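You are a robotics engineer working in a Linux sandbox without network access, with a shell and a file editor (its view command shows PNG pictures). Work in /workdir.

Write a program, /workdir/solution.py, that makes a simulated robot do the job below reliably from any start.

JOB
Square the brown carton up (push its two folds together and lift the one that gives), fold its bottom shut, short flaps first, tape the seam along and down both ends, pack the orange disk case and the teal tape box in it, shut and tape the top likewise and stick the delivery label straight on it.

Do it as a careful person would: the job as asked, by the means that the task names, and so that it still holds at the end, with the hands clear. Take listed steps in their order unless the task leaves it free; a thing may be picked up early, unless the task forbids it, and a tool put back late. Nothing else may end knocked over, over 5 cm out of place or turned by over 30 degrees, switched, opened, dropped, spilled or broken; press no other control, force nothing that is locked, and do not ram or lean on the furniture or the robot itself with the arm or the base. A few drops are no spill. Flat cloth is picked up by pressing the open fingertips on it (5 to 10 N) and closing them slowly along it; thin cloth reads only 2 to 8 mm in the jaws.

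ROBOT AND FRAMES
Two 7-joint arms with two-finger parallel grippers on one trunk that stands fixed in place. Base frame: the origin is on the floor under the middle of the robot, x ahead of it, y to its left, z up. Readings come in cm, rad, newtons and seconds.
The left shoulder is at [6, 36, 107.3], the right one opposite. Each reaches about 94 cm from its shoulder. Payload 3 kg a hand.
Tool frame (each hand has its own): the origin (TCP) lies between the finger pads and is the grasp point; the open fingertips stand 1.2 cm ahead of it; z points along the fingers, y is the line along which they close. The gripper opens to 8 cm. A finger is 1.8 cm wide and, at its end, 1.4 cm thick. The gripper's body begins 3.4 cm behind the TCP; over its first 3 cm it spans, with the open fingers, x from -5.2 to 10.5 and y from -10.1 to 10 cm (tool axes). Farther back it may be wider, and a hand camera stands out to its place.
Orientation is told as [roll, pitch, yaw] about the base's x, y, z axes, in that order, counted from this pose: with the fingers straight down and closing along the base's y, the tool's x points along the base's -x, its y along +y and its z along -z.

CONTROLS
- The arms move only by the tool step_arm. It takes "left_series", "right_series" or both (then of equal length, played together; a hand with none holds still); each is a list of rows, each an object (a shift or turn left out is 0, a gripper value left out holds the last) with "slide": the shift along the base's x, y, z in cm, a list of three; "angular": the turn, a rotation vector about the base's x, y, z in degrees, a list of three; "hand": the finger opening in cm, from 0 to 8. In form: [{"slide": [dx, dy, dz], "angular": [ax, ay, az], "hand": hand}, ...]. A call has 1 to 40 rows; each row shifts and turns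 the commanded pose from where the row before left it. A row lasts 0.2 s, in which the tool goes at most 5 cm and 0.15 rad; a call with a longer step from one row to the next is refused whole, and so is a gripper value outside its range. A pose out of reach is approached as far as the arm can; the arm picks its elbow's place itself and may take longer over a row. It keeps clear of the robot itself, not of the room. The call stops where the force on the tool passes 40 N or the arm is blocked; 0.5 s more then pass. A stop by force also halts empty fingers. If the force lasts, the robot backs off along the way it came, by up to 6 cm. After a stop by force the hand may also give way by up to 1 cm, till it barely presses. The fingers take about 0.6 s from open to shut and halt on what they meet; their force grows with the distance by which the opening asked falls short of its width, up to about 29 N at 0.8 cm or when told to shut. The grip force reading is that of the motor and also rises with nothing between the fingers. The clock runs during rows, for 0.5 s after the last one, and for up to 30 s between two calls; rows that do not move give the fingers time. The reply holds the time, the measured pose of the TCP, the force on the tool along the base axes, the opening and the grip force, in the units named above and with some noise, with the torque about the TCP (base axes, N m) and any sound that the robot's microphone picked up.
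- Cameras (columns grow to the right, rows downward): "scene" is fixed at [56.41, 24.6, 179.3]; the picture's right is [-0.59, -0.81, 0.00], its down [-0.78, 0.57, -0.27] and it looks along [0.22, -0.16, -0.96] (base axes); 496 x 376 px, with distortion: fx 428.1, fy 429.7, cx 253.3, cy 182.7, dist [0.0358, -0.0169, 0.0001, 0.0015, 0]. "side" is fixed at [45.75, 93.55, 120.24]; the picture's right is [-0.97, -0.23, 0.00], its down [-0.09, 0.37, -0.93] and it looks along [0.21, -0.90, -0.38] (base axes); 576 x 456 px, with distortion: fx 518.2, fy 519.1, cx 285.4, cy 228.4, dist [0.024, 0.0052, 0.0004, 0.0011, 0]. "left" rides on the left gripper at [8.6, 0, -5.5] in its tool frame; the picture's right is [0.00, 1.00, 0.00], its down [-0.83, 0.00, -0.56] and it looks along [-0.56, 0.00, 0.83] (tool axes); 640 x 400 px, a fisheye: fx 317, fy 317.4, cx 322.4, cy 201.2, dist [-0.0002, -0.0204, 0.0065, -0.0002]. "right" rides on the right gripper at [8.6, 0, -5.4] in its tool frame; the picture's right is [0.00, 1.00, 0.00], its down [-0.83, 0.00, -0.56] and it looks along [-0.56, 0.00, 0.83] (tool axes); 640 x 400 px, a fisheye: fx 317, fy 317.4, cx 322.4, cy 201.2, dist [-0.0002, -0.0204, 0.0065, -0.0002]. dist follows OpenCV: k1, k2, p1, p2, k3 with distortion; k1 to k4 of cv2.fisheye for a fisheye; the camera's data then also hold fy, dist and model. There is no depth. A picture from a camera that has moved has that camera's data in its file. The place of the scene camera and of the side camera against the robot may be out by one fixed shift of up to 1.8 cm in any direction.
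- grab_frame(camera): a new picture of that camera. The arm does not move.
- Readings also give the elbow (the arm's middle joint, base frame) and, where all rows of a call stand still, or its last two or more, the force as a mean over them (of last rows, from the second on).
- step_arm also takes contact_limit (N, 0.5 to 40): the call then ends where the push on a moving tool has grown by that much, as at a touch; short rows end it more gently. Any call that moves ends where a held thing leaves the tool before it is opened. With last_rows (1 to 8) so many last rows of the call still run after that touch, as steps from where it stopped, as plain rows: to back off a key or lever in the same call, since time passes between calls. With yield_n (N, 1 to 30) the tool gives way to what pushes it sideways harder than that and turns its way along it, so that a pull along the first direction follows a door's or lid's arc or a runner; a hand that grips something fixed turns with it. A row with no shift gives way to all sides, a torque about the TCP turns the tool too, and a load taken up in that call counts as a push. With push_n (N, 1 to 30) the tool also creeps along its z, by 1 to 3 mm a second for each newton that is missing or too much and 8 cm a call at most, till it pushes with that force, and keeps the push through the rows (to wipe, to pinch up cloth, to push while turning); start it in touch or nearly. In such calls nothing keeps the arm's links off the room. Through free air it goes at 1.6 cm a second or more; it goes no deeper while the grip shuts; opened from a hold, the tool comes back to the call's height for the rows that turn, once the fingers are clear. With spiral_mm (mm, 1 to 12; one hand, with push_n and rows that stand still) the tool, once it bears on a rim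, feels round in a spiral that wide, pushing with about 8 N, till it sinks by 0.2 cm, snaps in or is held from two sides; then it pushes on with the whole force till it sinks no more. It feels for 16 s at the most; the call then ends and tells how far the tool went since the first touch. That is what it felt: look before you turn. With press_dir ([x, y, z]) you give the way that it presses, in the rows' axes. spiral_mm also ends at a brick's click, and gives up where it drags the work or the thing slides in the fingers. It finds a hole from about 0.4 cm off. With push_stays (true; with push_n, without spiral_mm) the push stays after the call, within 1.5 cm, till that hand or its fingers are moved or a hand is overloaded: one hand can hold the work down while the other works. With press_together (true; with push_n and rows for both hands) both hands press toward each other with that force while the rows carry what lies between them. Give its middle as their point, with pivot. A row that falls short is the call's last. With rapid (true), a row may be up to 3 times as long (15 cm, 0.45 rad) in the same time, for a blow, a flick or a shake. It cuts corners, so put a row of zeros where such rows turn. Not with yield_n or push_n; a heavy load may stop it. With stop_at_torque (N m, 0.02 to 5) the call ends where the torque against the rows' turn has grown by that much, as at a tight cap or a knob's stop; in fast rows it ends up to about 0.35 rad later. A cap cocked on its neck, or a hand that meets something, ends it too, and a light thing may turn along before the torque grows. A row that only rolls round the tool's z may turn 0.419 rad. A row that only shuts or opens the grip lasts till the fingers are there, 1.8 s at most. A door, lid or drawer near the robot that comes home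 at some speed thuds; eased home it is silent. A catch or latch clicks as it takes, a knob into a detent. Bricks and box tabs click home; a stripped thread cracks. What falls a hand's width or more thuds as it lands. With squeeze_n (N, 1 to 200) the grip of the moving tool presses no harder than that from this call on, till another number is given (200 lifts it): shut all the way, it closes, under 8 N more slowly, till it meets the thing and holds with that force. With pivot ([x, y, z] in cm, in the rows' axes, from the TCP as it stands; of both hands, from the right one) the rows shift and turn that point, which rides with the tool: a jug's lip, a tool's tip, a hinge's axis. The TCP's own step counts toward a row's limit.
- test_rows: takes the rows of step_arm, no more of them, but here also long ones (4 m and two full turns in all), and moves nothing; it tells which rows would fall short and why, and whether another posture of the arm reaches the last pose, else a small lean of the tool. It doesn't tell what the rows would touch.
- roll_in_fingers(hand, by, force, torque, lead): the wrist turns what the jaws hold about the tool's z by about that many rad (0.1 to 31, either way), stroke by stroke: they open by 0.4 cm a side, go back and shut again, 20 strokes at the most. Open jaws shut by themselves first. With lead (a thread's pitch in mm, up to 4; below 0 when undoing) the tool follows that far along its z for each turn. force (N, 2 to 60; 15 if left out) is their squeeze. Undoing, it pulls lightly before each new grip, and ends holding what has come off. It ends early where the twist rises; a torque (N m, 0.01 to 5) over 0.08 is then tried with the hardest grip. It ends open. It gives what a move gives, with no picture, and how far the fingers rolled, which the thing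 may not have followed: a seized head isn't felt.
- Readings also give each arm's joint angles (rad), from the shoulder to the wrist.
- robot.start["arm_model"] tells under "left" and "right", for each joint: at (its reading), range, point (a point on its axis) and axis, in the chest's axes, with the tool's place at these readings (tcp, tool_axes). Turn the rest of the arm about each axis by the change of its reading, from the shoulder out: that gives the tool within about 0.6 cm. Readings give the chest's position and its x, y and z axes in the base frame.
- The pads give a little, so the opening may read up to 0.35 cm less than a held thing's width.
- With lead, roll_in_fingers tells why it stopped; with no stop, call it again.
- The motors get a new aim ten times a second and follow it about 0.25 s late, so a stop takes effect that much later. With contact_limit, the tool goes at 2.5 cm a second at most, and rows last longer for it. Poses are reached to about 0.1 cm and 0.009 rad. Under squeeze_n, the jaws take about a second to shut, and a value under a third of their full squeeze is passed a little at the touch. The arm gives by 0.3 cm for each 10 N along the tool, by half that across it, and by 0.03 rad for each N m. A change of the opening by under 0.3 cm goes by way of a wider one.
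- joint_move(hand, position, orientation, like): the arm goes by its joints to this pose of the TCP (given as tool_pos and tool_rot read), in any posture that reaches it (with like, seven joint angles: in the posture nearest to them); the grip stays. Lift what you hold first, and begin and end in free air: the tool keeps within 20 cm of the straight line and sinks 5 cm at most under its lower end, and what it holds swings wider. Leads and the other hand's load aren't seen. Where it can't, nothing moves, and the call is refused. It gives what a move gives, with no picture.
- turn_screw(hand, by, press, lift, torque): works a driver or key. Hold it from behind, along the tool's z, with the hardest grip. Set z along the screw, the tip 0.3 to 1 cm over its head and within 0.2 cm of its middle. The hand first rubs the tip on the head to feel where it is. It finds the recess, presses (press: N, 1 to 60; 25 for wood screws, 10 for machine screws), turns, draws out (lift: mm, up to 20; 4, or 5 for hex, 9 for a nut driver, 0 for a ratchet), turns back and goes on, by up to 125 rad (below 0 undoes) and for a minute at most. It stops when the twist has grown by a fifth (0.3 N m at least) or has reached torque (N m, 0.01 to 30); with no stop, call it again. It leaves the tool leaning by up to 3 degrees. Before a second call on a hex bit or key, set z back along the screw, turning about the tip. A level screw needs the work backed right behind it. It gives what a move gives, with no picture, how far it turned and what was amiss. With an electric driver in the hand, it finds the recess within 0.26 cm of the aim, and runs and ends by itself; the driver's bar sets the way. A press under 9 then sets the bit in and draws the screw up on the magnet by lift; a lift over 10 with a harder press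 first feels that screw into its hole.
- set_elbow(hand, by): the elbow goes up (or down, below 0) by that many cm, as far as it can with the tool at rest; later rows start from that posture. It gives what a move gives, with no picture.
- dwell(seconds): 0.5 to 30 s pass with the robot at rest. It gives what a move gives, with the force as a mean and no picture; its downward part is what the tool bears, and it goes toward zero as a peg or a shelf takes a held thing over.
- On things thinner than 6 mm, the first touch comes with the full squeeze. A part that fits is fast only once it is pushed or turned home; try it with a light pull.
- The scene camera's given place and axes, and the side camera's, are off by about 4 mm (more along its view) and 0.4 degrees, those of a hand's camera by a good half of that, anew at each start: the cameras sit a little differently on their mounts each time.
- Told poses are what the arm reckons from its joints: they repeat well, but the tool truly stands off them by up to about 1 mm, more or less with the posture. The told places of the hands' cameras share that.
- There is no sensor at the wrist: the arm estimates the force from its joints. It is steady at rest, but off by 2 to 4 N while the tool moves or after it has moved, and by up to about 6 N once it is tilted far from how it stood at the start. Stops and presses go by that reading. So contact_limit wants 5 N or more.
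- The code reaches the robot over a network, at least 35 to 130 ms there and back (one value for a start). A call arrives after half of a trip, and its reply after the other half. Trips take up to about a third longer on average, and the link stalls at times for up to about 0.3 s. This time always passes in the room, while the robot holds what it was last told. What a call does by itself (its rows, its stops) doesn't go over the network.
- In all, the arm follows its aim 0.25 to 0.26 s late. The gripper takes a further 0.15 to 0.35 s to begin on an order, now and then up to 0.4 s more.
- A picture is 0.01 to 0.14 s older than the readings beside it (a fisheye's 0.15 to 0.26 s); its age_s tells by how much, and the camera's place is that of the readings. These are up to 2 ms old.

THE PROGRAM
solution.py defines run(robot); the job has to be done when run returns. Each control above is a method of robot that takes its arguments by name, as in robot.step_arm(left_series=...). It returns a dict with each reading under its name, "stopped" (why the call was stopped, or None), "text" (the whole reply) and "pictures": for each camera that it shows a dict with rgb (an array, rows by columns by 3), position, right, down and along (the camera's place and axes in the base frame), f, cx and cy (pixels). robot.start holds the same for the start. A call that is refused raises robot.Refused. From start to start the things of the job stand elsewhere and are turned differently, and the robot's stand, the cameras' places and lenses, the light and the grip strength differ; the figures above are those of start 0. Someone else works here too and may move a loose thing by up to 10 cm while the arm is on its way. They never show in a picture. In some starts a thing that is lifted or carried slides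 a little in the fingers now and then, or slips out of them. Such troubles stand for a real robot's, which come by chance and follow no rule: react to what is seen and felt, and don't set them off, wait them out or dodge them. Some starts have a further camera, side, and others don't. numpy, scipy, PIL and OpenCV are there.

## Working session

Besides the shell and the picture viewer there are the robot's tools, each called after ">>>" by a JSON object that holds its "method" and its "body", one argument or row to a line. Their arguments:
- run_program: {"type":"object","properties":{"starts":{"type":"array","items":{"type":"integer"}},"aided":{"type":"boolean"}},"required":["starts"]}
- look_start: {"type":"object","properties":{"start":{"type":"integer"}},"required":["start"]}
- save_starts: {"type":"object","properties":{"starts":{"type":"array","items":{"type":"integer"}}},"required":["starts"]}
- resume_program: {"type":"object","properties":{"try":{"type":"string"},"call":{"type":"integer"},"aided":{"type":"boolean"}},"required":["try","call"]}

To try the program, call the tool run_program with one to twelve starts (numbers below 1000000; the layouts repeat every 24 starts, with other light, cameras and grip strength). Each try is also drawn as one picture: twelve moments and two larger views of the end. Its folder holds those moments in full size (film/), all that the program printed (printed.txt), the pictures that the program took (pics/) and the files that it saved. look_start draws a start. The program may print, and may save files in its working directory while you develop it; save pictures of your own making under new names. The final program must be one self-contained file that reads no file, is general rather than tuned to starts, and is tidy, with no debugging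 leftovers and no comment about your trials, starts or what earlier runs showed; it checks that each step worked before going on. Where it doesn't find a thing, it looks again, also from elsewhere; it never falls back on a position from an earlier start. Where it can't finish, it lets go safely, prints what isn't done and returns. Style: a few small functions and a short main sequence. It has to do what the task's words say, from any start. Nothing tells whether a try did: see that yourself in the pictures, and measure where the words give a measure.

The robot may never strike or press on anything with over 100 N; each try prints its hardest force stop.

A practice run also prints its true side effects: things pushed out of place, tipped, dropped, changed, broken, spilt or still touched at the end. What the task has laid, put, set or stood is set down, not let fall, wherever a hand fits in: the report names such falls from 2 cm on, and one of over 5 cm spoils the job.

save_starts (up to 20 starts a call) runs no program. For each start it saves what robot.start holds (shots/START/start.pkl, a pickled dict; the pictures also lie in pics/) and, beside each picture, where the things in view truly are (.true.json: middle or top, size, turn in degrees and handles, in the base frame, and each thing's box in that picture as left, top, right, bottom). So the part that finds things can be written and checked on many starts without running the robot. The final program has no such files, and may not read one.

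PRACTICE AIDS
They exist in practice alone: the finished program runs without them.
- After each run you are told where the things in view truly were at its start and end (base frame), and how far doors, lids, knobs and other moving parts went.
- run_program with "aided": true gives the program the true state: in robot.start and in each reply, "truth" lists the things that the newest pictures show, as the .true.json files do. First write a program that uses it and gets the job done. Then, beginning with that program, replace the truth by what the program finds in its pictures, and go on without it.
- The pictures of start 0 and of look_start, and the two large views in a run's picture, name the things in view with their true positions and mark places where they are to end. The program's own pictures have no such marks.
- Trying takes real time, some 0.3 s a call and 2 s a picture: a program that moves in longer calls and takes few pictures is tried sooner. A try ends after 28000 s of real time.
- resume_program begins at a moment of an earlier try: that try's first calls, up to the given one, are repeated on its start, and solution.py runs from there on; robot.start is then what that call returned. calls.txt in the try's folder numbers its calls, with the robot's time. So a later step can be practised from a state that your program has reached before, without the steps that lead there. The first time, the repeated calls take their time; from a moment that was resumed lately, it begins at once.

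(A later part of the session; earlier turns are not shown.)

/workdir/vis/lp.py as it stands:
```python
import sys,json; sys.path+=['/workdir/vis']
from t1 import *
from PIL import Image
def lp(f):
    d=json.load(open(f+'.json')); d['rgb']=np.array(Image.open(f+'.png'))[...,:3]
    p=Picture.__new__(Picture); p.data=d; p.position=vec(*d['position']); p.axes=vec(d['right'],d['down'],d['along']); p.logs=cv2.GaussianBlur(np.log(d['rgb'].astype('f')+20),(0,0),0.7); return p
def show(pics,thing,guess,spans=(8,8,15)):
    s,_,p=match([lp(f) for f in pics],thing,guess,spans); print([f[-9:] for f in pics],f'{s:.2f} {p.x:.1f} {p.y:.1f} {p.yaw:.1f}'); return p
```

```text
truly, parts that move: brown carton back wall turns from 90 (shut) to 0 (open) degrees: 178 at the start, 45 to 178 on the way, 92.6 at the end; brown carton right wall turns from 90 (shut) to 0 (open) degrees: 2 at the start, 2 to 135 on the way, 87.4 at the end; brown carton back bottom flap turns from 90 (shut) to 0 (open) degrees: 0 at the start, 0 to 90.5 on the way, 90 at the end; brown carton back top flap turns from 90 (shut) to 0 (open) degrees: 0 at the start, -97.1 to 90.5 on the way, 90.4 at the end; brown carton right bottom flap turns from 90 (shut) to 0 (open) degrees: -0 at the start, -0 to 164.8 on the way, 94.2 at the end; brown carton right top flap turns from 90 (shut) to 0 (open) degrees: -0 at the start, -51.5 to 162.6 on the way, 96.5 at the end; brown carton front bottom flap turns from 90 (shut) to 0 (open) degrees: 0 at the start, -2 to 90.5 on the way, 90 at the end; brown carton left wall turns from 90 (shut) to 0 (open) degrees: 2 at the start, 2 to 135 on the way, 87.4 at the end

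start 111: the program ran to its end; ended at 961 s after 398 calls; force stops 0; side effects: none; picture: runs/095_start111/film.png
truly, at the start (base frame, cm): brown carton middle [70.5, -3.5, 75.2], turned -90.0 degrees; orange disk case middle [76.6, 13.6, 76.7], turned -176.0 degrees; brown carton inside top [66.3, -3.5, 82.8], turned -90.0 degrees; teal tape box middle [74.0, 24.4, 76.2], turned -96.0 degrees; delivery label middle [89.5, 17.5, 82.5], turned -90.0 degrees; brown carton back bottom flap middle [61.9, -18.5, 76.1], turned to 0.0 degrees (shut 90.0, open 0.0); brown carton back wall middle [70.5, -18.5, 76.1], turned to 178.0 degrees (shut 90.0, open 0.0); brown carton right bottom flap middle [62.3, -21.5, 75.4], turned to -0.0 degrees (shut 90.0, open 0.0); brown carton front bottom flap middle [61.9, -3.5, 75.2], turned to 0.0 degrees (shut 90.0, open 0.0); brown carton back top flap middle [79.1, -18.5, 76.1], turned to 0.0 degrees (shut 90.0, open 0.0); brown carton left bottom flap middle [62.3, -0.5, 75.8], turned to 0.0 degrees (shut 90.0, open 0.0); brown carton left wall middle [70.5, -0.5, 75.8], turned to 2.0 degrees (shut 90.0, open 0.0); brown carton front top flap middle [79.1, -3.5, 75.2], turned to 0.0 degrees (shut 90.0, open 0.0); brown carton left top flap middle [78.7, -0.5, 75.8], turned to 0.0 degrees (shut 90.0, open 0.0); red tape gun middle [75.4, -38.6, 77.9], turned 2.0 degrees
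truly, at the end (base frame, cm): brown carton middle [65.2, -14.8, 80.0], turned -180.0 degrees; orange disk case middle [64.8, -6.2, 77.0], turned 0.0 degrees; brown carton inside top [65.1, -7.1, 75.8], turned -180.0 degrees; teal tape box middle [64.9, -6.2, 79.9], turned -180.0 degrees; delivery label middle [64.6, -3.5, 85.0], turned -90.0 degrees; brown carton back top flap middle [64.5, -3.2, 84.8], turned to 90.3 degrees (shut 90.0, open 0.0); brown carton front top flap middle [65.2, -10.9, 84.8], turned to 90.4 degrees (shut 90.0, open 0.0); brown carton right top flap middle [57.9, -7.0, 84.0], turned to 96.3 degrees (shut 90.0, open 0.0); brown carton back wall middle [64.4, 0.6, 80.0], turned to 92.6 degrees (shut 90.0, open 0.0); brown carton right wall middle [54.1, -7.1, 80.0], turned to 87.4 degrees (shut 90.0, open 0.0); brown carton left top flap middle [71.7, -7.2, 83.8], turned to 99.4 degrees (shut 90.0, open 0.0); brown carton back bottom flap middle [64.5, -3.2, 75.2], turned to 90.0 degrees (shut 90.0, open 0.0); brown carton front bottom flap middle [65.2, -11.0, 75.2], turned to 90.0 degrees (shut 90.0, open 0.0); brown carton left wall middle [75.5, -7.0, 80.0], turned to 87.4 degrees (shut 90.0, open 0.0); brown carton left bottom flap middle [71.7, -7.2, 75.9], turned to 94.3 degrees (shut 90.0, open 0.0); red tape gun middle [75.8, -38.4, 77.9], turned 3.0 degrees
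truly, parts that move: brown carton back bottom flap turns from 90 (shut) to 0 (open) degrees: 0 at the start, 0 to 90.5 on the way, 90 at the end; brown carton back wall turns from 90 (shut) to 0 (open) degrees: 178 at the start, 45 to 178 on the way, 92.6 at the end; brown carton right bottom flap turns from 90 (shut) to 0 (open) degrees: -0 at the start, -0 to 165.2 on the way, 95.2 at the end; brown carton front bottom flap turns from 90 (shut) to 0 (open) degrees: 0 at the start, -2 to 90.5 on the way, 90 at the end; brown carton back top flap turns from 90 (shut) to 0 (open) degrees: 0 at the start, -98.2 to 90.5 on the way, 90.3 at the end; brown carton left bottom flap turns from 90 (shut) to 0 (open) degrees: 0 at the start, 0 to 163.8 on the way, 94.3 at the end; brown carton left wall turns from 90 (shut) to 0 (open) degrees: 2 at the start, 2 to 135 on the way, 87.4 at the end; brown carton front top flap turns from 90 (shut) to 0 (open) degrees: 0 at the start, -98.6 to 90.6 on the way, 90.4 at the end

start 112: the program ran to its end; ended at 916 s after 388 calls; force stops 0; side effects: none; picture: runs/095_start112/film.png
truly, at the start (base frame, cm): brown carton middle [63.8, 9.0, 75.2], turned -66.0 degrees; orange disk case middle [64.0, 29.7, 76.7], turned -107.0 degrees; brown carton inside top [59.9, 7.3, 82.8], turned -66.0 degrees; teal tape box middle [77.6, 29.5, 76.2], turned -90.0 degrees; delivery label middle [89.9, 26.0, 82.5], turned -102.0 degrees; brown carton back bottom flap middle [62.1, -8.2, 76.1], turned to 0.0 degrees (shut 90.0, open 0.0); brown carton back wall middle [69.9, -4.6, 76.1], turned to 178.0 degrees (shut 90.0, open 0.0); brown carton front bottom flap middle [55.9, 5.5, 75.2], turned to 0.0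 degrees (shut 90.0, open 0.0); brown carton left bottom flap middle [55.0, 8.4, 75.8], turned to 0.0 degrees (shut 90.0, open 0.0); red tape gun middle [70.3, -30.7, 77.9], turned 3.0 degrees; brown carton back top flap middle [77.8, -1.1, 76.1], turned to 0.0 degrees (shut 90.0, open 0.0); brown carton left wall middle [62.5, 11.8, 75.8], turned to 2.0 degrees (shut 90.0, open 0.0); brown carton front top flap middle [71.6, 12.6, 75.2], turned to 0.0 degrees (shut 90.0, open 0.0); brown carton left top flap middle [70.0, 15.2, 75.8], turned to 0.0 degrees (shut 90.0, open 0.0)
truly, at the end (base frame, cm): brown carton middle [65.4, -10.1, 80.0], turned -179.0 degrees; orange disk case middle [64.9, -1.5, 77.0], turned -179.0 degrees; brown carton inside top [65.2, -2.4, 75.8], turned -179.0 degrees; teal tape box middle [64.8, -1.5, 79.9], turned -179.0 degrees; delivery label middle [64.6, 1.2, 85.0], turned -89.0 degrees; brown carton back top flap middle [64.5, 1.4, 84.8], turned to 90.4 degrees (shut 90.0, open 0.0); brown carton front top flap middle [65.3, -6.3, 84.8], turned to 90.4 degrees (shut 90.0, open 0.0); brown carton right top flap middle [58.0, -2.4, 83.9], turned to 97.3 degrees (shut 90.0, open 0.0); brown carton back wall middle [64.4, 5.3, 80.0], turned to 92.6 degrees (shut 90.0, open 0.0); brown carton right wall middle [54.2, -2.6, 80.0], turned to 87.4 degrees (shut 90.0, open 0.0); brown carton left top flap middle [71.8, -2.4, 83.8], turned to 98.6 degrees (shut 90.0, open 0.0); brown carton back bottom flap middle [64.5, 1.4, 75.2], turned to 90.0 degrees (shut 90.0, open 0.0); brown carton front bottom flap middle [65.3, -6.3, 75.2], turned to 90.0 degrees (shut 90.0, open 0.0); brown carton left wall middle [75.6, -2.2, 80.0], turned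 to 87.4 degrees (shut 90.0, open 0.0); red tape gun middle [70.6, -30.5, 77.9], turned 5.0 degrees; brown carton left bottom flap middle [71.7, -2.4, 75.6], turned to 89.9 degrees (shut 90.0, open 0.0)
truly, parts that move: brown carton back bottom flap turns from 90 (shut) to 0 (open) degrees: 0 at the start, 0 to 90.5 on the way, 90 at the end; brown carton back wall turns from 90 (shut) to 0 (open) degrees: 178 at the start, 45 to 178 on the way, 92.6 at the end; brown carton front bottom flap turns from 90 (shut) to 0 (open) degrees: 0 at the start, -2 to 90.5 on the way, 90 at the end; brown carton left bottom flap turns from 90 (shut) to 0 (open) degrees: 0 at the start, 0 to 164.8 on the way, 89.9 at the end; brown carton back top flap turns from 90 (shut) to 0 (open) degrees: 0 at the start, -99.1 to 90.5 on the way, 90.4 at the end; brown carton left wall turns from 90 (shut) to 0 (open) degrees: 2 at the start, 2 to 135 on the way, 87.4 at the end; brown carton front top flap turns from 90 (shut) to 0 (open) degrees: 0 at the start, -98.1 to 90.5 on the way, 90.4 at the end; brown carton left top flap turns from 90 (shut) to 0 (open) degrees: 0 at the start, -51.3 to 166.1 on the way, 98.6 at the end

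start 113: the program ran to its end; ended at 765 s after 288 calls; force stops 0; side effects: none; picture: runs/095_start113/film.png
truly, at the start (base frame, cm): brown carton middle [68.8, -5.9, 75.2], turned -74.0 degrees; orange disk case middle [60.8, 19.7, 76.7], turned 65.0 degrees; brown carton inside top [64.8, -7.1, 82.8], turned -74.0 degrees; teal tape box middle [72.9, 20.8, 76.2], turned -98.0 degrees; delivery label middle [87.1, 14.7, 82.5], turned -123.0 degrees; brown carton back bottom flap middle [64.7, -22.7, 76.1], turned to 0.0 degrees (shut 90.0, open 0.0); brown carton front bottom flap middle [60.5, -8.3, 75.2], turned to 0.0 degrees (shut 90.0, open 0.0); brown carton left bottom flap middle [60.0, -5.3, 75.8], turned to 0.0 degrees (shut 90.0, open 0.0); brown carton right bottom flap middle [66.0, -25.5, 75.4], turned to -0.0 degrees (shut 90.0, open 0.0); brown carton back wall middle [73.0, -20.3, 76.1], turned to 178.0 degrees (shut 90.0, open 0.0); brown carton left wall middle [68.0, -3.0, 75.8], turned to 2.0 degrees (shut 90.0, open 0.0); brown carton right wall middle [73.9, -23.2, 75.4], turned to 2.0 degrees (shut 90.0, open 0.0); brown carton back top flap middle [81.3, -17.8, 76.1], turned to 0.0 degrees (shut 90.0, open 0.0); brown carton left top flap middle [75.9, -0.7, 75.8], turned to 0.0 degrees (shut 90.0, open 0.0); brown carton front top flap middle [77.1, -3.5, 75.2], turned to 0.0 degrees (shut 90.0, open 0.0); red tape gun middle [76.6, -39.8, 77.9], turned 8.0 degrees
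truly, at the end (base frame, cm): brown carton middle [64.8, -14.7, 87.4], turned 1.0 degrees; orange disk case middle [59.8, 41.9, 76.7], turned 89.0 degrees; brown carton inside top [64.7, -7.1, 91.6], turned 1.0 degrees; teal tape box middle [59.8, 31.5, 76.2], turned -90.0 degrees; delivery label middle [87.1, 14.7, 82.5], turned -123.0 degrees; brown carton right bottom flap middle [71.9, -6.8, 91.2], turned to 98.8 degrees (shut 90.0, open 0.0); brown carton front bottom flap middle [64.8, -11.7, 94.5], turned to 53.2 degrees (shut 90.0, open 0.0); brown carton right wall middle [75.7, -6.8, 87.4], turned to 87.4 degrees (shut 90.0, open 0.0); brown carton back bottom flap middle [65.2, -2.4, 94.5], turned to 53.2 degrees (shut 90.0, open 0.0); red tape gun middle [85.4, -17.2, 77.9], turned -160.0 degrees; brown carton right top flap middle [75.7, -6.9, 79.2], turned to -0.0 degrees (shut 90.0, open 0.0); brown carton left bottom flap middle [58.1, -7.4, 91.3], turned to 97.7 degrees (shut 90.0, open 0.0); brown carton front top flap middle [64.8, -14.7, 78.8], turned to 1.4 degrees (shut 90.0, open 0.0); brown carton back wall middle [65.2, 0.6, 87.4], turned to 92.6 degrees (shut 90.0, open 0.0); brown carton left wall middle [54.3, -7.3, 87.4], turned to 87.4 degrees (shut 90.0, open 0.0); carton leaflet middle [111.6, -22.7, 88.3], turned -90.0 degrees
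truly, parts that move: brown carton back bottom flap turns from 90 (shut) to 0 (open) degrees: 0 at the start, 0 to 90.5 on the way, 53.2 at the end; brown carton front bottom flap turns from 90 (shut) to 0 (open) degrees: 0 at the start, -2.1 to 90.5 on the way, 53.2 at the end; brown carton left bottom flap turns from 90 (shut) to 0 (open) degrees: 0 at the start, 0 to 164.5 on the way, 97.7 at the end; brown carton right bottom flap turns from 90 (shut) to 0 (open) degrees: -0 at the start, -0 to 166.2 on the way, 98.8 at the end; brown carton back wall turns from 90 (shut) to 0 (open) degrees: 178 at the start, 45 to 178 on the way, 92.6 at the end; brown carton left wall turns from 90 (shut) to 0 (open) degrees: 2 at the start, 2 to 135 on the way, 87.4 at the end; brown carton right wall turns from 90 (shut) to 0 (open) degrees: 2 at the start, 2 to 135 on the way, 87.4 at the end; brown carton back top flap turns from 90 (shut) to 0 (open) degrees: 0 at the start, 0 to 0.7 on the way, 0.3 at the end
tape_seam: stopped in row 7 (right hand): the held thing left the tool; the commanded pose is now the measured one
drag_gun: a hand fell short of its pose
drag_gun: a hand fell short of its pose
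drag_gun: a hand fell short of its pose
drag_gun: a hand fell short of its pose
drag_gun: a hand fell short of its pose
drag_gun: a hand fell short of its pose
drag_gun: a hand fell short of its pose
Stopped: the tape gun would not lie flat. Not done: tape the bottom, pack the case and the tape box, fold the top shut, tape the top, stick the label on.

start 114: the program ran to its end; ended at 1007 s after 421 calls; force stops 0; side effects: none; picture: runs/095_start114/film.png
truly, at the start (base frame, cm): brown carton middle [65.9, -9.1, 75.2], turned -80.0 degrees; orange disk case middle [74.2, 8.9, 76.7], turned 116.0 degrees; brown carton inside top [61.8, -9.8, 82.8], turned -80.0 degrees; teal tape box middle [68.0, 22.8, 76.2], turned -166.0 degrees; delivery label middle [91.4, 7.6, 82.5], turned -76.0 degrees; brown carton back bottom flap middle [60.1, -25.4, 76.1], turned to 0.0 degrees (shut 90.0, open 0.0); brown carton right bottom flap middle [61.0, -28.3, 75.4], turned to -0.0 degrees (shut 90.0, open 0.0); brown carton back wall middle [68.6, -23.8, 76.1], turned to 178.0 degrees (shut 90.0, open 0.0); brown carton right wall middle [69.1, -26.8, 75.4], turned to 2.0 degrees (shut 90.0, open 0.0); brown carton back top flap middle [77.1, -22.3, 76.1], turned to 0.0 degrees (shut 90.0, open 0.0); brown carton right top flap middle [77.2, -25.3, 75.4], turned to -0.0 degrees (shut 90.0, open 0.0); brown carton front bottom flap middle [57.4, -10.6, 75.2], turned to 0.0 degrees (shut 90.0, open 0.0); brown carton left bottom flap middle [57.3, -7.6, 75.8], turned to 0.0 degrees (shut 90.0, open 0.0); brown carton left wall middle [65.4, -6.1, 75.8], turned to 2.0 degrees (shut 90.0, open 0.0); brown carton front top flap middle [74.4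, -7.5, 75.2], turned to 0.0 degrees (shut 90.0, open 0.0); brown carton left top flap middle [73.5, -4.6, 75.8], turned to 0.0 degrees (shut 90.0, open 0.0)
truly, at the end (base frame, cm): brown carton middle [67.6, -18.3, 80.0], turned 180.0 degrees; orange disk case middle [67.2, -9.5, 77.2], turned -1.0 degrees; brown carton inside top [67.6, -10.6, 75.8], turned 180.0 degrees; teal tape box middle [66.9, -9.9, 80.1], turned -1.0 degrees; delivery label middle [67.1, -6.9, 85.0], turned -90.0 degrees; brown carton back top flap middle [67.0, -6.7, 84.8], turned to 90.3 degrees (shut 90.0, open 0.0); brown carton front top flap middle [67.6, -14.5, 84.8], turned to 90.4 degrees (shut 90.0, open 0.0); brown carton right top flap middle [60.4, -10.4, 84.0], turned to 96.4 degrees (shut 90.0, open 0.0); brown carton back wall middle [67.0, -2.9, 80.0], turned to 92.6 degrees (shut 90.0, open 0.0); brown carton right wall middle [56.6, -10.6, 80.0], turned to 87.4 degrees (shut 90.0, open 0.0); brown carton left top flap middle [74.2, -10.8, 83.8], turned to 99.3 degrees (shut 90.0, open 0.0); brown carton right bottom flap middle [60.4, -10.4, 75.8], turned to 94.0 degrees (shut 90.0, open 0.0); brown carton back bottom flap middle [67.0, -6.8, 75.2], turned to 89.9 degrees (shut 90.0, open 0.0); brown carton front bottom flap middle [67.6, -14.5, 75.2], turned to 89.9 degrees (shut 90.0, open 0.0); brown carton left wall middle [78.0, -10.6, 80.0], turned to 87.4 degrees (shut 90.0, open 0.0); brown carton left bottom flap middle [74.1, -10.8, 75.6], turned to 89.7 degrees (shut 90.0, open 0.0)
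truly, parts that move: brown carton back bottom flap turns from 90 (shut) to 0 (open) degrees: 0 at the start, 0 to 90.5 on the way, 89.9 at the end; brown carton right bottom flap turns from 90 (shut) to 0 (open) degrees: -0 at the start, -0 to 164.7 on the way, 94 at the end; brown carton back wall turns from 90 (shut) to 0 (open) degrees: 178 at the start, 45 to 178 on the way, 92.6 at the end; brown carton right wall turns from 90 (shut) to 0 (open) degrees: 2 at the start, 2 to 135 on the way, 87.4 at the end; brown carton back top flap turns from 90 (shut) to 0 (open) degrees: 0 at the start, -97.8 to 90.5 on the way, 90.3 at the end; brown carton right top flap turns from 90 (shut) to 0 (open) degrees: -0 at the start, -53 to 163.1 on the way, 96.4 at the end; brown carton front bottom flap turns from 90 (shut) to 0 (open) degrees: 0 at the start, -2 to 90.5 on the way, 89.9 at the end; brown carton left bottom flap turns from 90 (shut) to 0 (open) degrees: 0 at the start, 0 to 164 on the way, 89.7 at the end

start 115: the program ran to its end; ended at 916 s after 390 calls; force stops 0; side effects: none; picture: runs/095_start115/film.png
truly, at the start (base frame, cm): brown carton middle [69.7, 8.1, 75.2], turned -106.0 degrees; orange disk case middle [59.4, 28.9, 76.7], turned 31.0 degrees; brown carton inside top [65.7, 9.2, 82.8], turned -106.0 degrees; teal tape box middle [71.1, 27.8, 76.2], turned 166.0 degrees; delivery label middle [85.9, 36.7, 82.5], turned -118.0 degrees; brown carton right bottom flap middle [57.0, -7.0, 75.4], turned to -0.0 degrees (shut 90.0, open 0.0); brown carton back bottom flap middle [57.4, -4.0, 76.1], turned to 0.0 degrees (shut 90.0, open 0.0); brown carton right wall middle [64.9, -9.3, 75.4], turned to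 2.0 degrees (shut 90.0, open 0.0); brown carton back wall middle [65.7, -6.3, 76.1], turned to 178.0 degrees (shut 90.0, open 0.0); brown carton right top flap middle [72.9, -11.4, 75.4], turned to -0.0 degrees (shut 90.0, open 0.0); brown carton back top flap middle [74.1, -8.6, 76.1], turned to 0.0 degrees (shut 90.0, open 0.0); brown carton front bottom flap middle [61.4, 10.4, 75.2], turned to 0.0 degrees (shut 90.0, open 0.0); brown carton left bottom flap middle [62.6, 13.2, 75.8], turned to 0.0 degrees (shut 90.0, open 0.0); brown carton left wall middle [70.5, 11.0, 75.8], turned to 2.0 degrees (shut 90.0, open 0.0); red tape gun middle [78.4, -28.6, 77.9], turned -4.0 degrees; brown carton front top flap middle [78.1, 5.8, 75.2], turned to 0.0 degrees (shut 90.0, open 0.0)
truly, at the end (base frame, cm): brown carton middle [65.6, -7.4, 80.0], turned 180.0 degrees; orange disk case middle [65.2, 1.2, 77.2], turned -1.0 degrees; brown carton inside top [65.6, 0.3, 75.8], turned 180.0 degrees; teal tape box middle [65.2, 1.2, 80.1], turned 0.0 degrees; delivery label middle [65.4, 4.0, 85.0], turned -90.0 degrees; brown carton back top flap middle [65.0, 4.2, 84.8], turned to 90.4 degrees (shut 90.0, open 0.0); brown carton front top flap middle [65.6, -3.6, 84.8], turned to 90.4 degrees (shut 90.0, open 0.0); brown carton right top flap middle [58.4, 0.5, 84.0], turned to 96.5 degrees (shut 90.0, open 0.0); brown carton back wall middle [65.0, 8.0, 80.0], turned to 92.6 degrees (shut 90.0, open 0.0); brown carton right wall middle [54.6, 0.3, 80.0], turned to 87.4 degrees (shut 90.0, open 0.0); brown carton left top flap middle [72.2, 0.1, 83.8], turned to 98.7 degrees (shut 90.0, open 0.0); brown carton right bottom flap middle [58.4, 0.5, 75.8], turned to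 93.5 degrees (shut 90.0, open 0.0); brown carton back bottom flap middle [65.0, 4.2, 75.2], turned to 90.0 degrees (shut 90.0, open 0.0); brown carton front bottom flap middle [65.6, -3.6, 75.2], turned to 90.0 degrees (shut 90.0, open 0.0); brown carton left wall middle [76.0, 0.3, 80.0], turned to 87.4 degrees (shut 90.0, open 0.0); brown carton left bottom flap middle [72.2, 0.1, 75.5], turned to 89.7 degrees (shut 90.0, open 0.0)
truly, parts that move: brown carton right bottom flap turns from 90 (shut) to 0 (open) degrees: -0 at the start, -0 to 163.5 on the way, 93.5 at the end; brown carton back bottom flap turns from 90 (shut) to 0 (open) degrees: 0 at the start, 0 to 90.5 on the way, 90 at the end; brown carton right wall turns from 90 (shut) to 0 (open) degrees: 2 at the start, 2 to 135 on the way, 87.4 at the end; brown carton back wall turns from 90 (shut) to 0 (open) degrees: 178 at the start, 45 to 178 on the way, 92.6 at the end; brown carton right top flap turns from 90 (shut) to 0 (open) degrees: -0 at the start, -52.6 to 162.7 on the way, 96.5 at the end; brown carton back top flap turns from 90 (shut) to 0 (open) degrees: 0 at the start, -99.2 to 90.5 on the way, 90.4 at the end; brown carton front bottom flap turns from 90 (shut) to 0 (open) degrees: 0 at the start, -2 to 90.5 on the way, 90 at the end; brown carton left bottom flap turns from 90 (shut) to 0 (open) degrees: 0 at the start, 0 to 165 on the way, 89.7 at the end

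start 116: the program ran to its end; ended at 956 s after 406 calls; force stops 0; side effects: none; picture: runs/095_start116/film.png
truly, at the start (base frame, cm): brown carton middle [71.7, -6.6, 75.2], turned -89.0 degrees; orange disk case middle [61.3, 18.3, 76.7], turned -102.0 degrees; brown carton inside top [67.5, -6.7, 82.8], turned -89.0 degrees; teal tape box middle [78.7, 15.6, 76.2], turned 64.0 degrees; delivery label middle [91.0, 8.7, 82.5], turned -69.0 degrees; brown carton right bottom flap middle [63.7, -24.7, 75.4], turned to -0.0 degrees (shut 90.0, open 0.0); brown carton back bottom flap middle [63.3, -21.7, 76.1], turned to 0.0 degrees (shut 90.0, open 0.0); red tape gun middle [70.9, -39.5, 77.9], turned 7.0 degrees; brown carton back wall middle [71.9, -21.6, 76.1], turned to 178.0 degrees (shut 90.0, open 0.0); brown carton back top flap middle [80.6, -21.4, 76.1], turned to 0.0 degrees (shut 90.0, open 0.0); brown carton front bottom flap middle [63.0, -6.7, 75.2], turned to 0.0 degrees (shut 90.0, open 0.0); brown carton left bottom flap middle [63.4, -3.7, 75.8], turned to 0.0 degrees (shut 90.0, open 0.0); brown carton left wall middle [71.6, -3.6, 75.8], turned to 2.0 degrees (shut 90.0, open 0.0); brown carton front top flap middle [80.3, -6.4, 75.2], turned to 0.0 degrees (shut 90.0, open 0.0); brown carton left top flap middle [79.9, -3.4, 75.8], turned to 0.0 degrees (shut 90.0, open 0.0); yellow t-shirt middle [73.3, 58.0, 78.0], its own corners (two of the hem, then the upper outer ends) [[65.6, 60.1, 75.2], [72.2, 55.1, 75.5], [72.1, 49.4, 75.1], [67.8, 66.9, 75.1]], the middle of its top edge [83.2, 55.5, 75.9], 18% lying open
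truly, at the end (base frame, cm): brown carton middle [65.6, -19.1, 80.0], turned 180.0 degrees; orange disk case middle [65.4, -10.8, 77.1], turned -180.0 degrees; brown carton inside top [65.6, -11.4, 75.8], turned 180.0 degrees; teal tape box middle [65.4, -10.8, 80.0], turned 0.0 degrees; delivery label middle [65.3, -7.9, 85.0], turned -90.0 degrees; brown carton back top flap middle [65.0, -7.5, 84.8], turned to 90.3 degrees (shut 90.0, open 0.0); brown carton front top flap middle [65.6, -15.3, 84.8], turned to 90.5 degrees (shut 90.0, open 0.0); brown carton right top flap middle [58.4, -11.3, 84.0], turned to 96.9 degrees (shut 90.0, open 0.0); brown carton back wall middle [65.0, -3.7, 80.0], turned to 92.6 degrees (shut 90.0, open 0.0); brown carton right wall middle [54.6, -11.4, 80.0], turned to 87.4 degrees (shut 90.0, open 0.0); brown carton left top flap middle [72.3, -11.6, 83.7], turned to 100.5 degrees (shut 90.0, open 0.0); brown carton right bottom flap middle [58.4, -11.3, 75.9], turned to 94.6 degrees (shut 90.0, open 0.0); brown carton back bottom flap middle [65.0, -7.6, 75.2], turned to 89.9 degrees (shut 90.0, open 0.0); brown carton front bottom flap middle [65.6, -15.3, 75.2], turned to 89.9 degrees (shut 90.0, open 0.0); brown carton left wall middle [76.0, -11.4, 80.0], turned to 87.4 degrees (shut 90.0, open 0.0); red tape gun middle [71.1, -39.5, 77.9], turned 8.0 degrees
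truly, parts that move: brown carton right bottom flap turns from 90 (shut) to 0 (open) degrees: -0 at the start, -0 to 165.2 on the way, 94.6 at the end; brown carton back bottom flap turns from 90 (shut) to 0 (open) degrees: 0 at the start, 0 to 90.5 on the way, 89.9 at the end; brown carton back wall turns from 90 (shut) to 0 (open) degrees: 178 at the start, 45 to 178 on the way, 92.6 at the end; brown carton back top flap turns from 90 (shut) to 0 (open) degrees: 0 at the start, -99.1 to 90.5 on the way, 90.3 at the end; brown carton front bottom flap turns from 90 (shut) to 0 (open) degrees: 0 at the start, -2 to 90.5 on the way, 89.9 at the end; brown carton left bottom flap turns from 90 (shut) to 0 (open) degrees: 0 at the start, 0 to 164 on the way, 94 at the end; brown carton left wall turns from 90 (shut) to 0 (open) degrees: 2 at the start, 2 to 135 on the way, 87.4 at the end; brown carton front top flap turns from 90 (shut) to 0 (open) degrees: 0 at the start, -99 to 90.6 on the way, 90.5 at the end

start 117: the program ran to its end; ended at 964 s after 399 calls; force stops 0; side effects: none; picture: runs/095_start117/film.png
truly, at the start (base frame, cm): brown carton middle [66.6, -15.0, 75.2], turned -98.0 degrees; orange disk case middle [65.6, 4.2, 76.7], turned 127.0 degrees; brown carton inside top [62.4, -14.4, 82.8], turned -98.0 degrees; teal tape box middle [60.5, 16.9, 76.2], turned 28.0 degrees; delivery label middle [89.7, 13.7, 82.5], turned -119.0 degrees; brown carton back wall middle [64.4, -29.9, 76.1], turned to 178.0 degrees (shut 90.0, open 0.0); brown carton back bottom flap middle [55.9, -28.6, 76.1], turned to 0.0 degrees (shut 90.0, open 0.0); brown carton right wall middle [64.0, -32.9, 75.4], turned to 2.0 degrees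 (shut 90.0, open 0.0); brown carton right bottom flap middle [55.9, -31.7, 75.4], turned to -0.0 degrees (shut 90.0, open 0.0); brown carton back top flap middle [73.0, -31.1, 76.1], turned to 0.0 degrees (shut 90.0, open 0.0); brown carton right top flap middle [72.2, -34.0, 75.4], turned to -0.0 degrees (shut 90.0, open 0.0); brown carton front bottom flap middle [58.1, -13.8, 75.2], turned to 0.0 degrees (shut 90.0, open 0.0); brown carton left wall middle [67.0, -12.1, 75.8], turned to 2.0 degrees (shut 90.0, open 0.0); brown carton left bottom flap middle [58.9, -10.9, 75.8], turned to 0.0 degrees (shut 90.0, open 0.0); brown carton front top flap middle [75.2, -16.3, 75.2], turned to 0.0 degrees (shut 90.0, open 0.0); brown carton left top flap middle [75.2, -13.2, 75.8], turned to 0.0 degrees (shut 90.0, open 0.0)
truly, at the end (base frame, cm): brown carton middle [65.2, -14.7, 80.0], turned -179.0 degrees; orange disk case middle [64.8, -6.0, 77.2], turned 0.0 degrees; brown carton inside top [65.2, -7.0, 75.8], turned -179.0 degrees; teal tape box middle [64.7, -6.2, 80.1], turned -179.0 degrees; delivery label middle [64.8, -3.4, 85.0], turned -90.0 degrees; brown carton back top flap middle [64.5, -3.2, 84.8], turned to 90.4 degrees (shut 90.0, open 0.0); brown carton front top flap middle [65.2, -10.9, 84.8], turned to 90.5 degrees (shut 90.0, open 0.0); brown carton right top flap middle [57.9, -7.0, 84.0], turned to 96.7 degrees (shut 90.0, open 0.0); brown carton back wall middle [64.4, 0.6, 80.0], turned to 92.6 degrees (shut 90.0, open 0.0); brown carton right wall middle [54.1, -7.1, 80.0], turned to 87.4 degrees (shut 90.0, open 0.0); brown carton left top flap middle [71.8, -7.1, 83.8], turned to 100.0 degrees (shut 90.0, open 0.0); brown carton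 right bottom flap middle [57.9, -7.0, 75.9], turned to 94.7 degrees (shut 90.0, open 0.0); brown carton back bottom flap middle [64.5, -3.2, 75.2], turned to 90.0 degrees (shut 90.0, open 0.0); brown carton front bottom flap middle [65.2, -10.9, 75.2], turned to 90.0 degrees (shut 90.0, open 0.0); brown carton left wall middle [75.5, -6.9, 80.0], turned to 87.4 degrees (shut 90.0, open 0.0); brown carton left bottom flap middle [71.7, -7.1, 75.5], turned to 89.7 degrees (shut 90.0, open 0.0)
truly, parts that move: brown carton back wall turns from 90 (shut) to 0 (open) degrees: 178 at the start, 45 to 178 on the way, 92.6 at the end; brown carton back bottom flap turns from 90 (shut) to 0 (open) degrees: 0 at the start, 0 to 90.5 on the way, 90 at the end; brown carton right wall turns from 90 (shut) to 0 (open) degrees: 2 at the start, 2 to 135 on the way, 87.4 at the end; brown carton right bottom flap turns from 90 (shut) to 0 (open) degrees: -0 at the start, -0 to 165.4 on the way, 94.7 at the end; brown carton back top flap turns from 90 (shut) to 0 (open) degrees: 0 at the start, -99 to 90.5 on the way, 90.4 at the end; brown carton right top flap turns from 90 (shut) to 0 (open) degrees: -0 at the start, -52.1 to 162.9 on the way, 96.7 at the end; brown carton front bottom flap turns from 90 (shut) to 0 (open) degrees: 0 at the start, -2 to 90.5 on the way, 90 at the end; brown carton left wall turns from 90 (shut) to 0 (open) degrees: 2 at the start, 2 to 135 on the way, 87.4 at the end

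start 118: the program ran to its end; ended at 932 s after 399 calls; force stops 0; side effects: none; picture: runs/095_start118/film.png
truly, at the start (base frame, cm): brown carton middle [73.5, -9.1, 75.2], turned -97.0 degrees; orange disk case middle [78.3, 14.6, 76.7], turned -92.0 degrees; brown carton inside top [69.3, -8.5, 82.8], turned -97.0 degrees; teal tape box middle [60.0, 9.9, 76.2], turned 11.0 degrees; delivery label middle [90.8, 11.6, 82.5], turned -115.0 degrees; brown carton back bottom flap middle [63.0, -22.9, 76.1], turned to 0.0 degrees (shut 90.0, open 0.0); brown carton right bottom flap middle [63.1, -25.9, 75.4], turned to -0.0 degrees (shut 90.0, open 0.0); brown carton front bottom flap middle [64.9, -8.0, 75.2], turned to 0.0 degrees (shut 90.0, open 0.0); brown carton left bottom flap middle [65.7, -5.1, 75.8], turned to 0.0 degrees (shut 90.0, open 0.0); brown carton back wall middle [71.6, -23.9, 76.1], turned to 178.0 degrees (shut 90.0, open 0.0); brown carton left wall middle [73.8, -6.1, 75.8], turned to 2.0 degrees (shut 90.0, open 0.0); brown carton back top flap middle [80.2, -25.0, 76.1], turned to 0.0 degrees (shut 90.0, open 0.0); brown carton front top flap middle [82.0, -10.1, 75.2], turned to 0.0 degrees (shut 90.0, open 0.0); brown carton left top flap middle [82.0, -7.1, 75.8], turned to 0.0 degrees (shut 90.0, open 0.0); yellow t-shirt middle [73.3, 63.0, 78.0], its own corners (two of the hem, then the upper outer ends) [[65.6, 65.1, 75.2], [72.2, 60.1, 75.5], [72.1, 54.4, 75.1], [67.8, 71.9, 75.1]], the middle of its top edge [83.2, 60.5, 75.9], 18% lying open; red tape gun middle [72.5, -42.1, 77.9], turned 2.0 degrees
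truly, at the end (base frame, cm): brown carton middle [65.8, -14.9, 80.0], turned 179.0 degrees; orange disk case middle [65.5, -6.3, 77.2], turned 179.0 degrees; brown carton inside top [65.9, -7.2, 75.8], turned 179.0 degrees; teal tape box middle [65.6, -6.2, 80.1], turned 179.0 degrees; delivery label middle [65.6, -3.8, 85.0], turned -91.0 degrees; brown carton back top flap middle [65.3, -3.3, 84.8], turned to 90.4 degrees (shut 90.0, open 0.0); brown carton front top flap middle [65.8, -11.1, 84.8], turned to 90.5 degrees (shut 90.0, open 0.0); brown carton right top flap middle [58.6, -7.0, 83.9], turned to 97.1 degrees (shut 90.0, open 0.0); brown carton back wall middle [65.3, 0.5, 80.0], turned to 92.6 degrees (shut 90.0, open 0.0); brown carton right wall middle [54.9, -7.1, 80.0], turned to 87.4 degrees (shut 90.0, open 0.0); brown carton left top flap middle [72.5, -7.4, 83.8], turned to 99.8 degrees (shut 90.0, open 0.0); brown carton right bottom flap middle [58.7, -7.0, 75.9], turned to 94.3 degrees (shut 90.0, open 0.0); brown carton back bottom flap middle [65.3, -3.3, 75.2], turned to 90.0 degrees (shut 90.0, open 0.0); brown carton front bottom flap middle [65.8, -11.1, 75.2], turned to 90.0 degrees (shut 90.0, open 0.0); brown carton left wall middle [76.2, -7.3, 80.0], turned to 87.4 degrees (shut 90.0, open 0.0); brown carton left bottom flap middle [72.4, -7.4, 75.5], turned to 89.7 degrees (shut 90.0, open 0.0)
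truly, parts that move: brown carton back bottom flap turns from 90 (shut) to 0 (open) degrees: 0 at the start, 0 to 90.5 on the way, 90 at the end; brown carton right bottom flap turns from 90 (shut) to 0 (open) degrees: -0 at the start, -0 to 165 on the way, 94.3 at the end; brown carton front bottom flap turns from 90 (shut) to 0 (open) degrees: 0 at the start, -2 to 90.5 on the way, 90 at the end; brown carton left bottom flap turns from 90 (shut) to 0 (open) degrees: 0 at the start, 0 to 165.7 on the way, 89.7 at the end; brown carton back wall turns from 90 (shut) to 0 (open) degrees: 178 at the start, 45 to 178 on the way, 92.6 at the end; brown carton left wall turns from 90 (shut) to 0 (open) degrees: 2 at the start, 2 to 135 on the way, 87.4 at the end; brown carton back top flap turns from 90 (shut) to 0 (open) degrees: 0 at the start, -98.6 to 90.5 on the way, 90.4 at the end; brown carton front top flap turns from 90 (shut) to 0 (open) degrees: 0 at the start, -98.8 to 90.6 on the way, 90.5 at the end

start 119: the program ran to its end; ended at 1296 s after 596 calls; force stops 0; side effects: none; picture: runs/095_start119/film.png
truly, at the start (base frame, cm): brown carton middle [73.4, -11.4, 75.2], turned -79.0 degrees; orange disk case middle [74.1, 6.4, 76.7], turned -115.0 degrees; brown carton inside top [69.2, -12.2, 82.8], turned -79.0 degrees; teal tape box middle [61.2, 16.2, 76.2], turned 96.0 degrees; delivery label middle [89.0, 7.7, 82.5], turned -100.0 degrees; brown carton left bottom flap middle [64.7, -10.0, 75.8], turned to 0.0 degrees (shut 90.0, open 0.0); brown carton front bottom flap middle [64.9, -13.1, 75.2], turned to 0.0 degrees (shut 90.0, open 0.0); brown carton back bottom flap middle [67.9, -27.8, 76.1], turned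 to 0.0 degrees (shut 90.0, open 0.0); brown carton right bottom flap middle [68.8, -30.6, 75.4], turned to -0.0 degrees (shut 90.0, open 0.0); brown carton left wall middle [72.8, -8.4, 75.8], turned to 2.0 degrees (shut 90.0, open 0.0); brown carton back wall middle [76.3, -26.0, 76.1], turned to 178.0 degrees (shut 90.0, open 0.0); brown carton left top flap middle [80.8, -6.8, 75.8], turned to 0.0 degrees (shut 90.0, open 0.0); brown carton front top flap middle [81.8, -9.6, 75.2], turned to 0.0 degrees (shut 90.0, open 0.0)
truly, at the end (base frame, cm): brown carton middle [60.9, -13.2, 80.0], turned -167.0 degrees; orange disk case middle [58.8, -5.2, 77.1], turned -167.0 degrees; brown carton inside top [59.2, -5.8, 75.8], turned -167.0 degrees; teal tape box middle [58.8, -4.8, 80.0], turned 13.0 degrees; delivery label middle [58.1, -2.4, 85.0], turned -77.0 degrees; brown carton back top flap middle [57.7, -2.1, 84.8], turned to 90.3 degrees (shut 90.0, open 0.0); brown carton right top flap middle [52.1, -7.2, 83.9], turned to 97.7 degrees (shut 90.0, open 0.0); brown carton front top flap middle [60.1, -9.5, 84.8], turned to 90.3 degrees (shut 90.0, open 0.0); brown carton back wall middle [56.9, 1.6, 80.0], turned to 92.6 degrees (shut 90.0, open 0.0); brown carton right wall middle [48.5, -8.2, 80.0], turned to 87.4 degrees (shut 90.0, open 0.0); brown carton left top flap middle [65.7, -4.4, 83.8], turned to 99.3 degrees (shut 90.0, open 0.0); brown carton right bottom flap middle [52.2, -7.2, 75.9], turned to 94.7 degrees (shut 90.0, open 0.0); brown carton back bottom flap middle [57.7, -2.1, 75.2], turned to 89.9 degrees (shut 90.0, open 0.0); brown carton front bottom flap middle [60.1, -9.5, 75.2], turned to 89.9 degrees (shut 90.0, open 0.0); brown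 carton left wall middle [69.3, -3.4, 80.0], turned to 87.4 degrees (shut 90.0, open 0.0); brown carton left bottom flap middle [65.6, -4.4, 75.9], turned to 94.4 degrees (shut 90.0, open 0.0)
truly, parts that move: brown carton left bottom flap turns from 90 (shut) to 0 (open) degrees: 0 at the start, 0 to 164 on the way, 94.4 at the end; brown carton front bottom flap turns from 90 (shut) to 0 (open) degrees: 0 at the start, -2 to 90.5 on the way, 89.9 at the end; brown carton back bottom flap turns from 90 (shut) to 0 (open) degrees: 0 at the start, 0 to 90.5 on the way, 89.9 at the end; brown carton right bottom flap turns from 90 (shut) to 0 (open) degrees: -0 at the start, -0 to 165.1 on the way, 94.7 at the end; brown carton left wall turns from 90 (shut) to 0 (open) degrees: 2 at the start, 2 to 135 on the way, 87.4 at the end; brown carton back wall turns from 90 (shut) to 0 (open) degrees: 178 at the start, 45 to 178 on the way, 92.6 at the end; brown carton left top flap turns from 90 (shut) to 0 (open) degrees: 0 at the start, -51.1 to 168.5 on the way, 99.3 at the end; brown carton front top flap turns from 90 (shut) to 0 (open) degrees: 0 at the start, -98.1 to 90.6 on the way, 90.3 at the end
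slide: the fingertips met nothing
put_in: stopped in row 8 (left hand): the held thing left the tool; the commanded pose is now the measured one
```

```bash
cd /workdir; cd vis && python3 check.py ../runs/095_start1{08,09,10,11,12,14,15,16,17,18,19}; cp ../tmp/o.png ../tmp/check095.png; cd ..; for s in 108 109 110 111 112 114 115 116 117 118 119; do python3 - <<EOF
L=[l.split() for l in open('runs/095_start$s/calls.txt') if l[0].isdigit()]
I=[k for k,l in enumerate(L) if l[3]=='set_elbow']
print($s,I,len(L),''.join(l[3][0] if l[3]!='step_arm' else '.' for l in L[I[0]:]))
EOF
done
```

```text
108 [419] 471 sdg............dg............................dgg.dgg
109 [348] 400 sdg............dg............................dgg.dgg
110 [352] 404 sdg............dg............................dgg.dgg
111 [346] 398 sdg............dg............................dgg.dgg
112 [336] 388 sdg............dg............................dgg.dgg
114 [369] 421 sdg............dg............................dgg.dgg
115 [338] 390 sdg............dg............................dgg.dgg
116 [354] 406 sdg............dg............................dgg.dgg
117 [347] 399 sdg............dg............................dgg.dgg
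118 [347] 399 sdg............dg............................dgg.dgg
119 [396, 470, 544] 596 sdg............dg......dg......dg............................dgg.dgg..dg..sdg............dg......dg......dg............................dgg.dgg..dg..sdg............dg............................dgg.dgg
```

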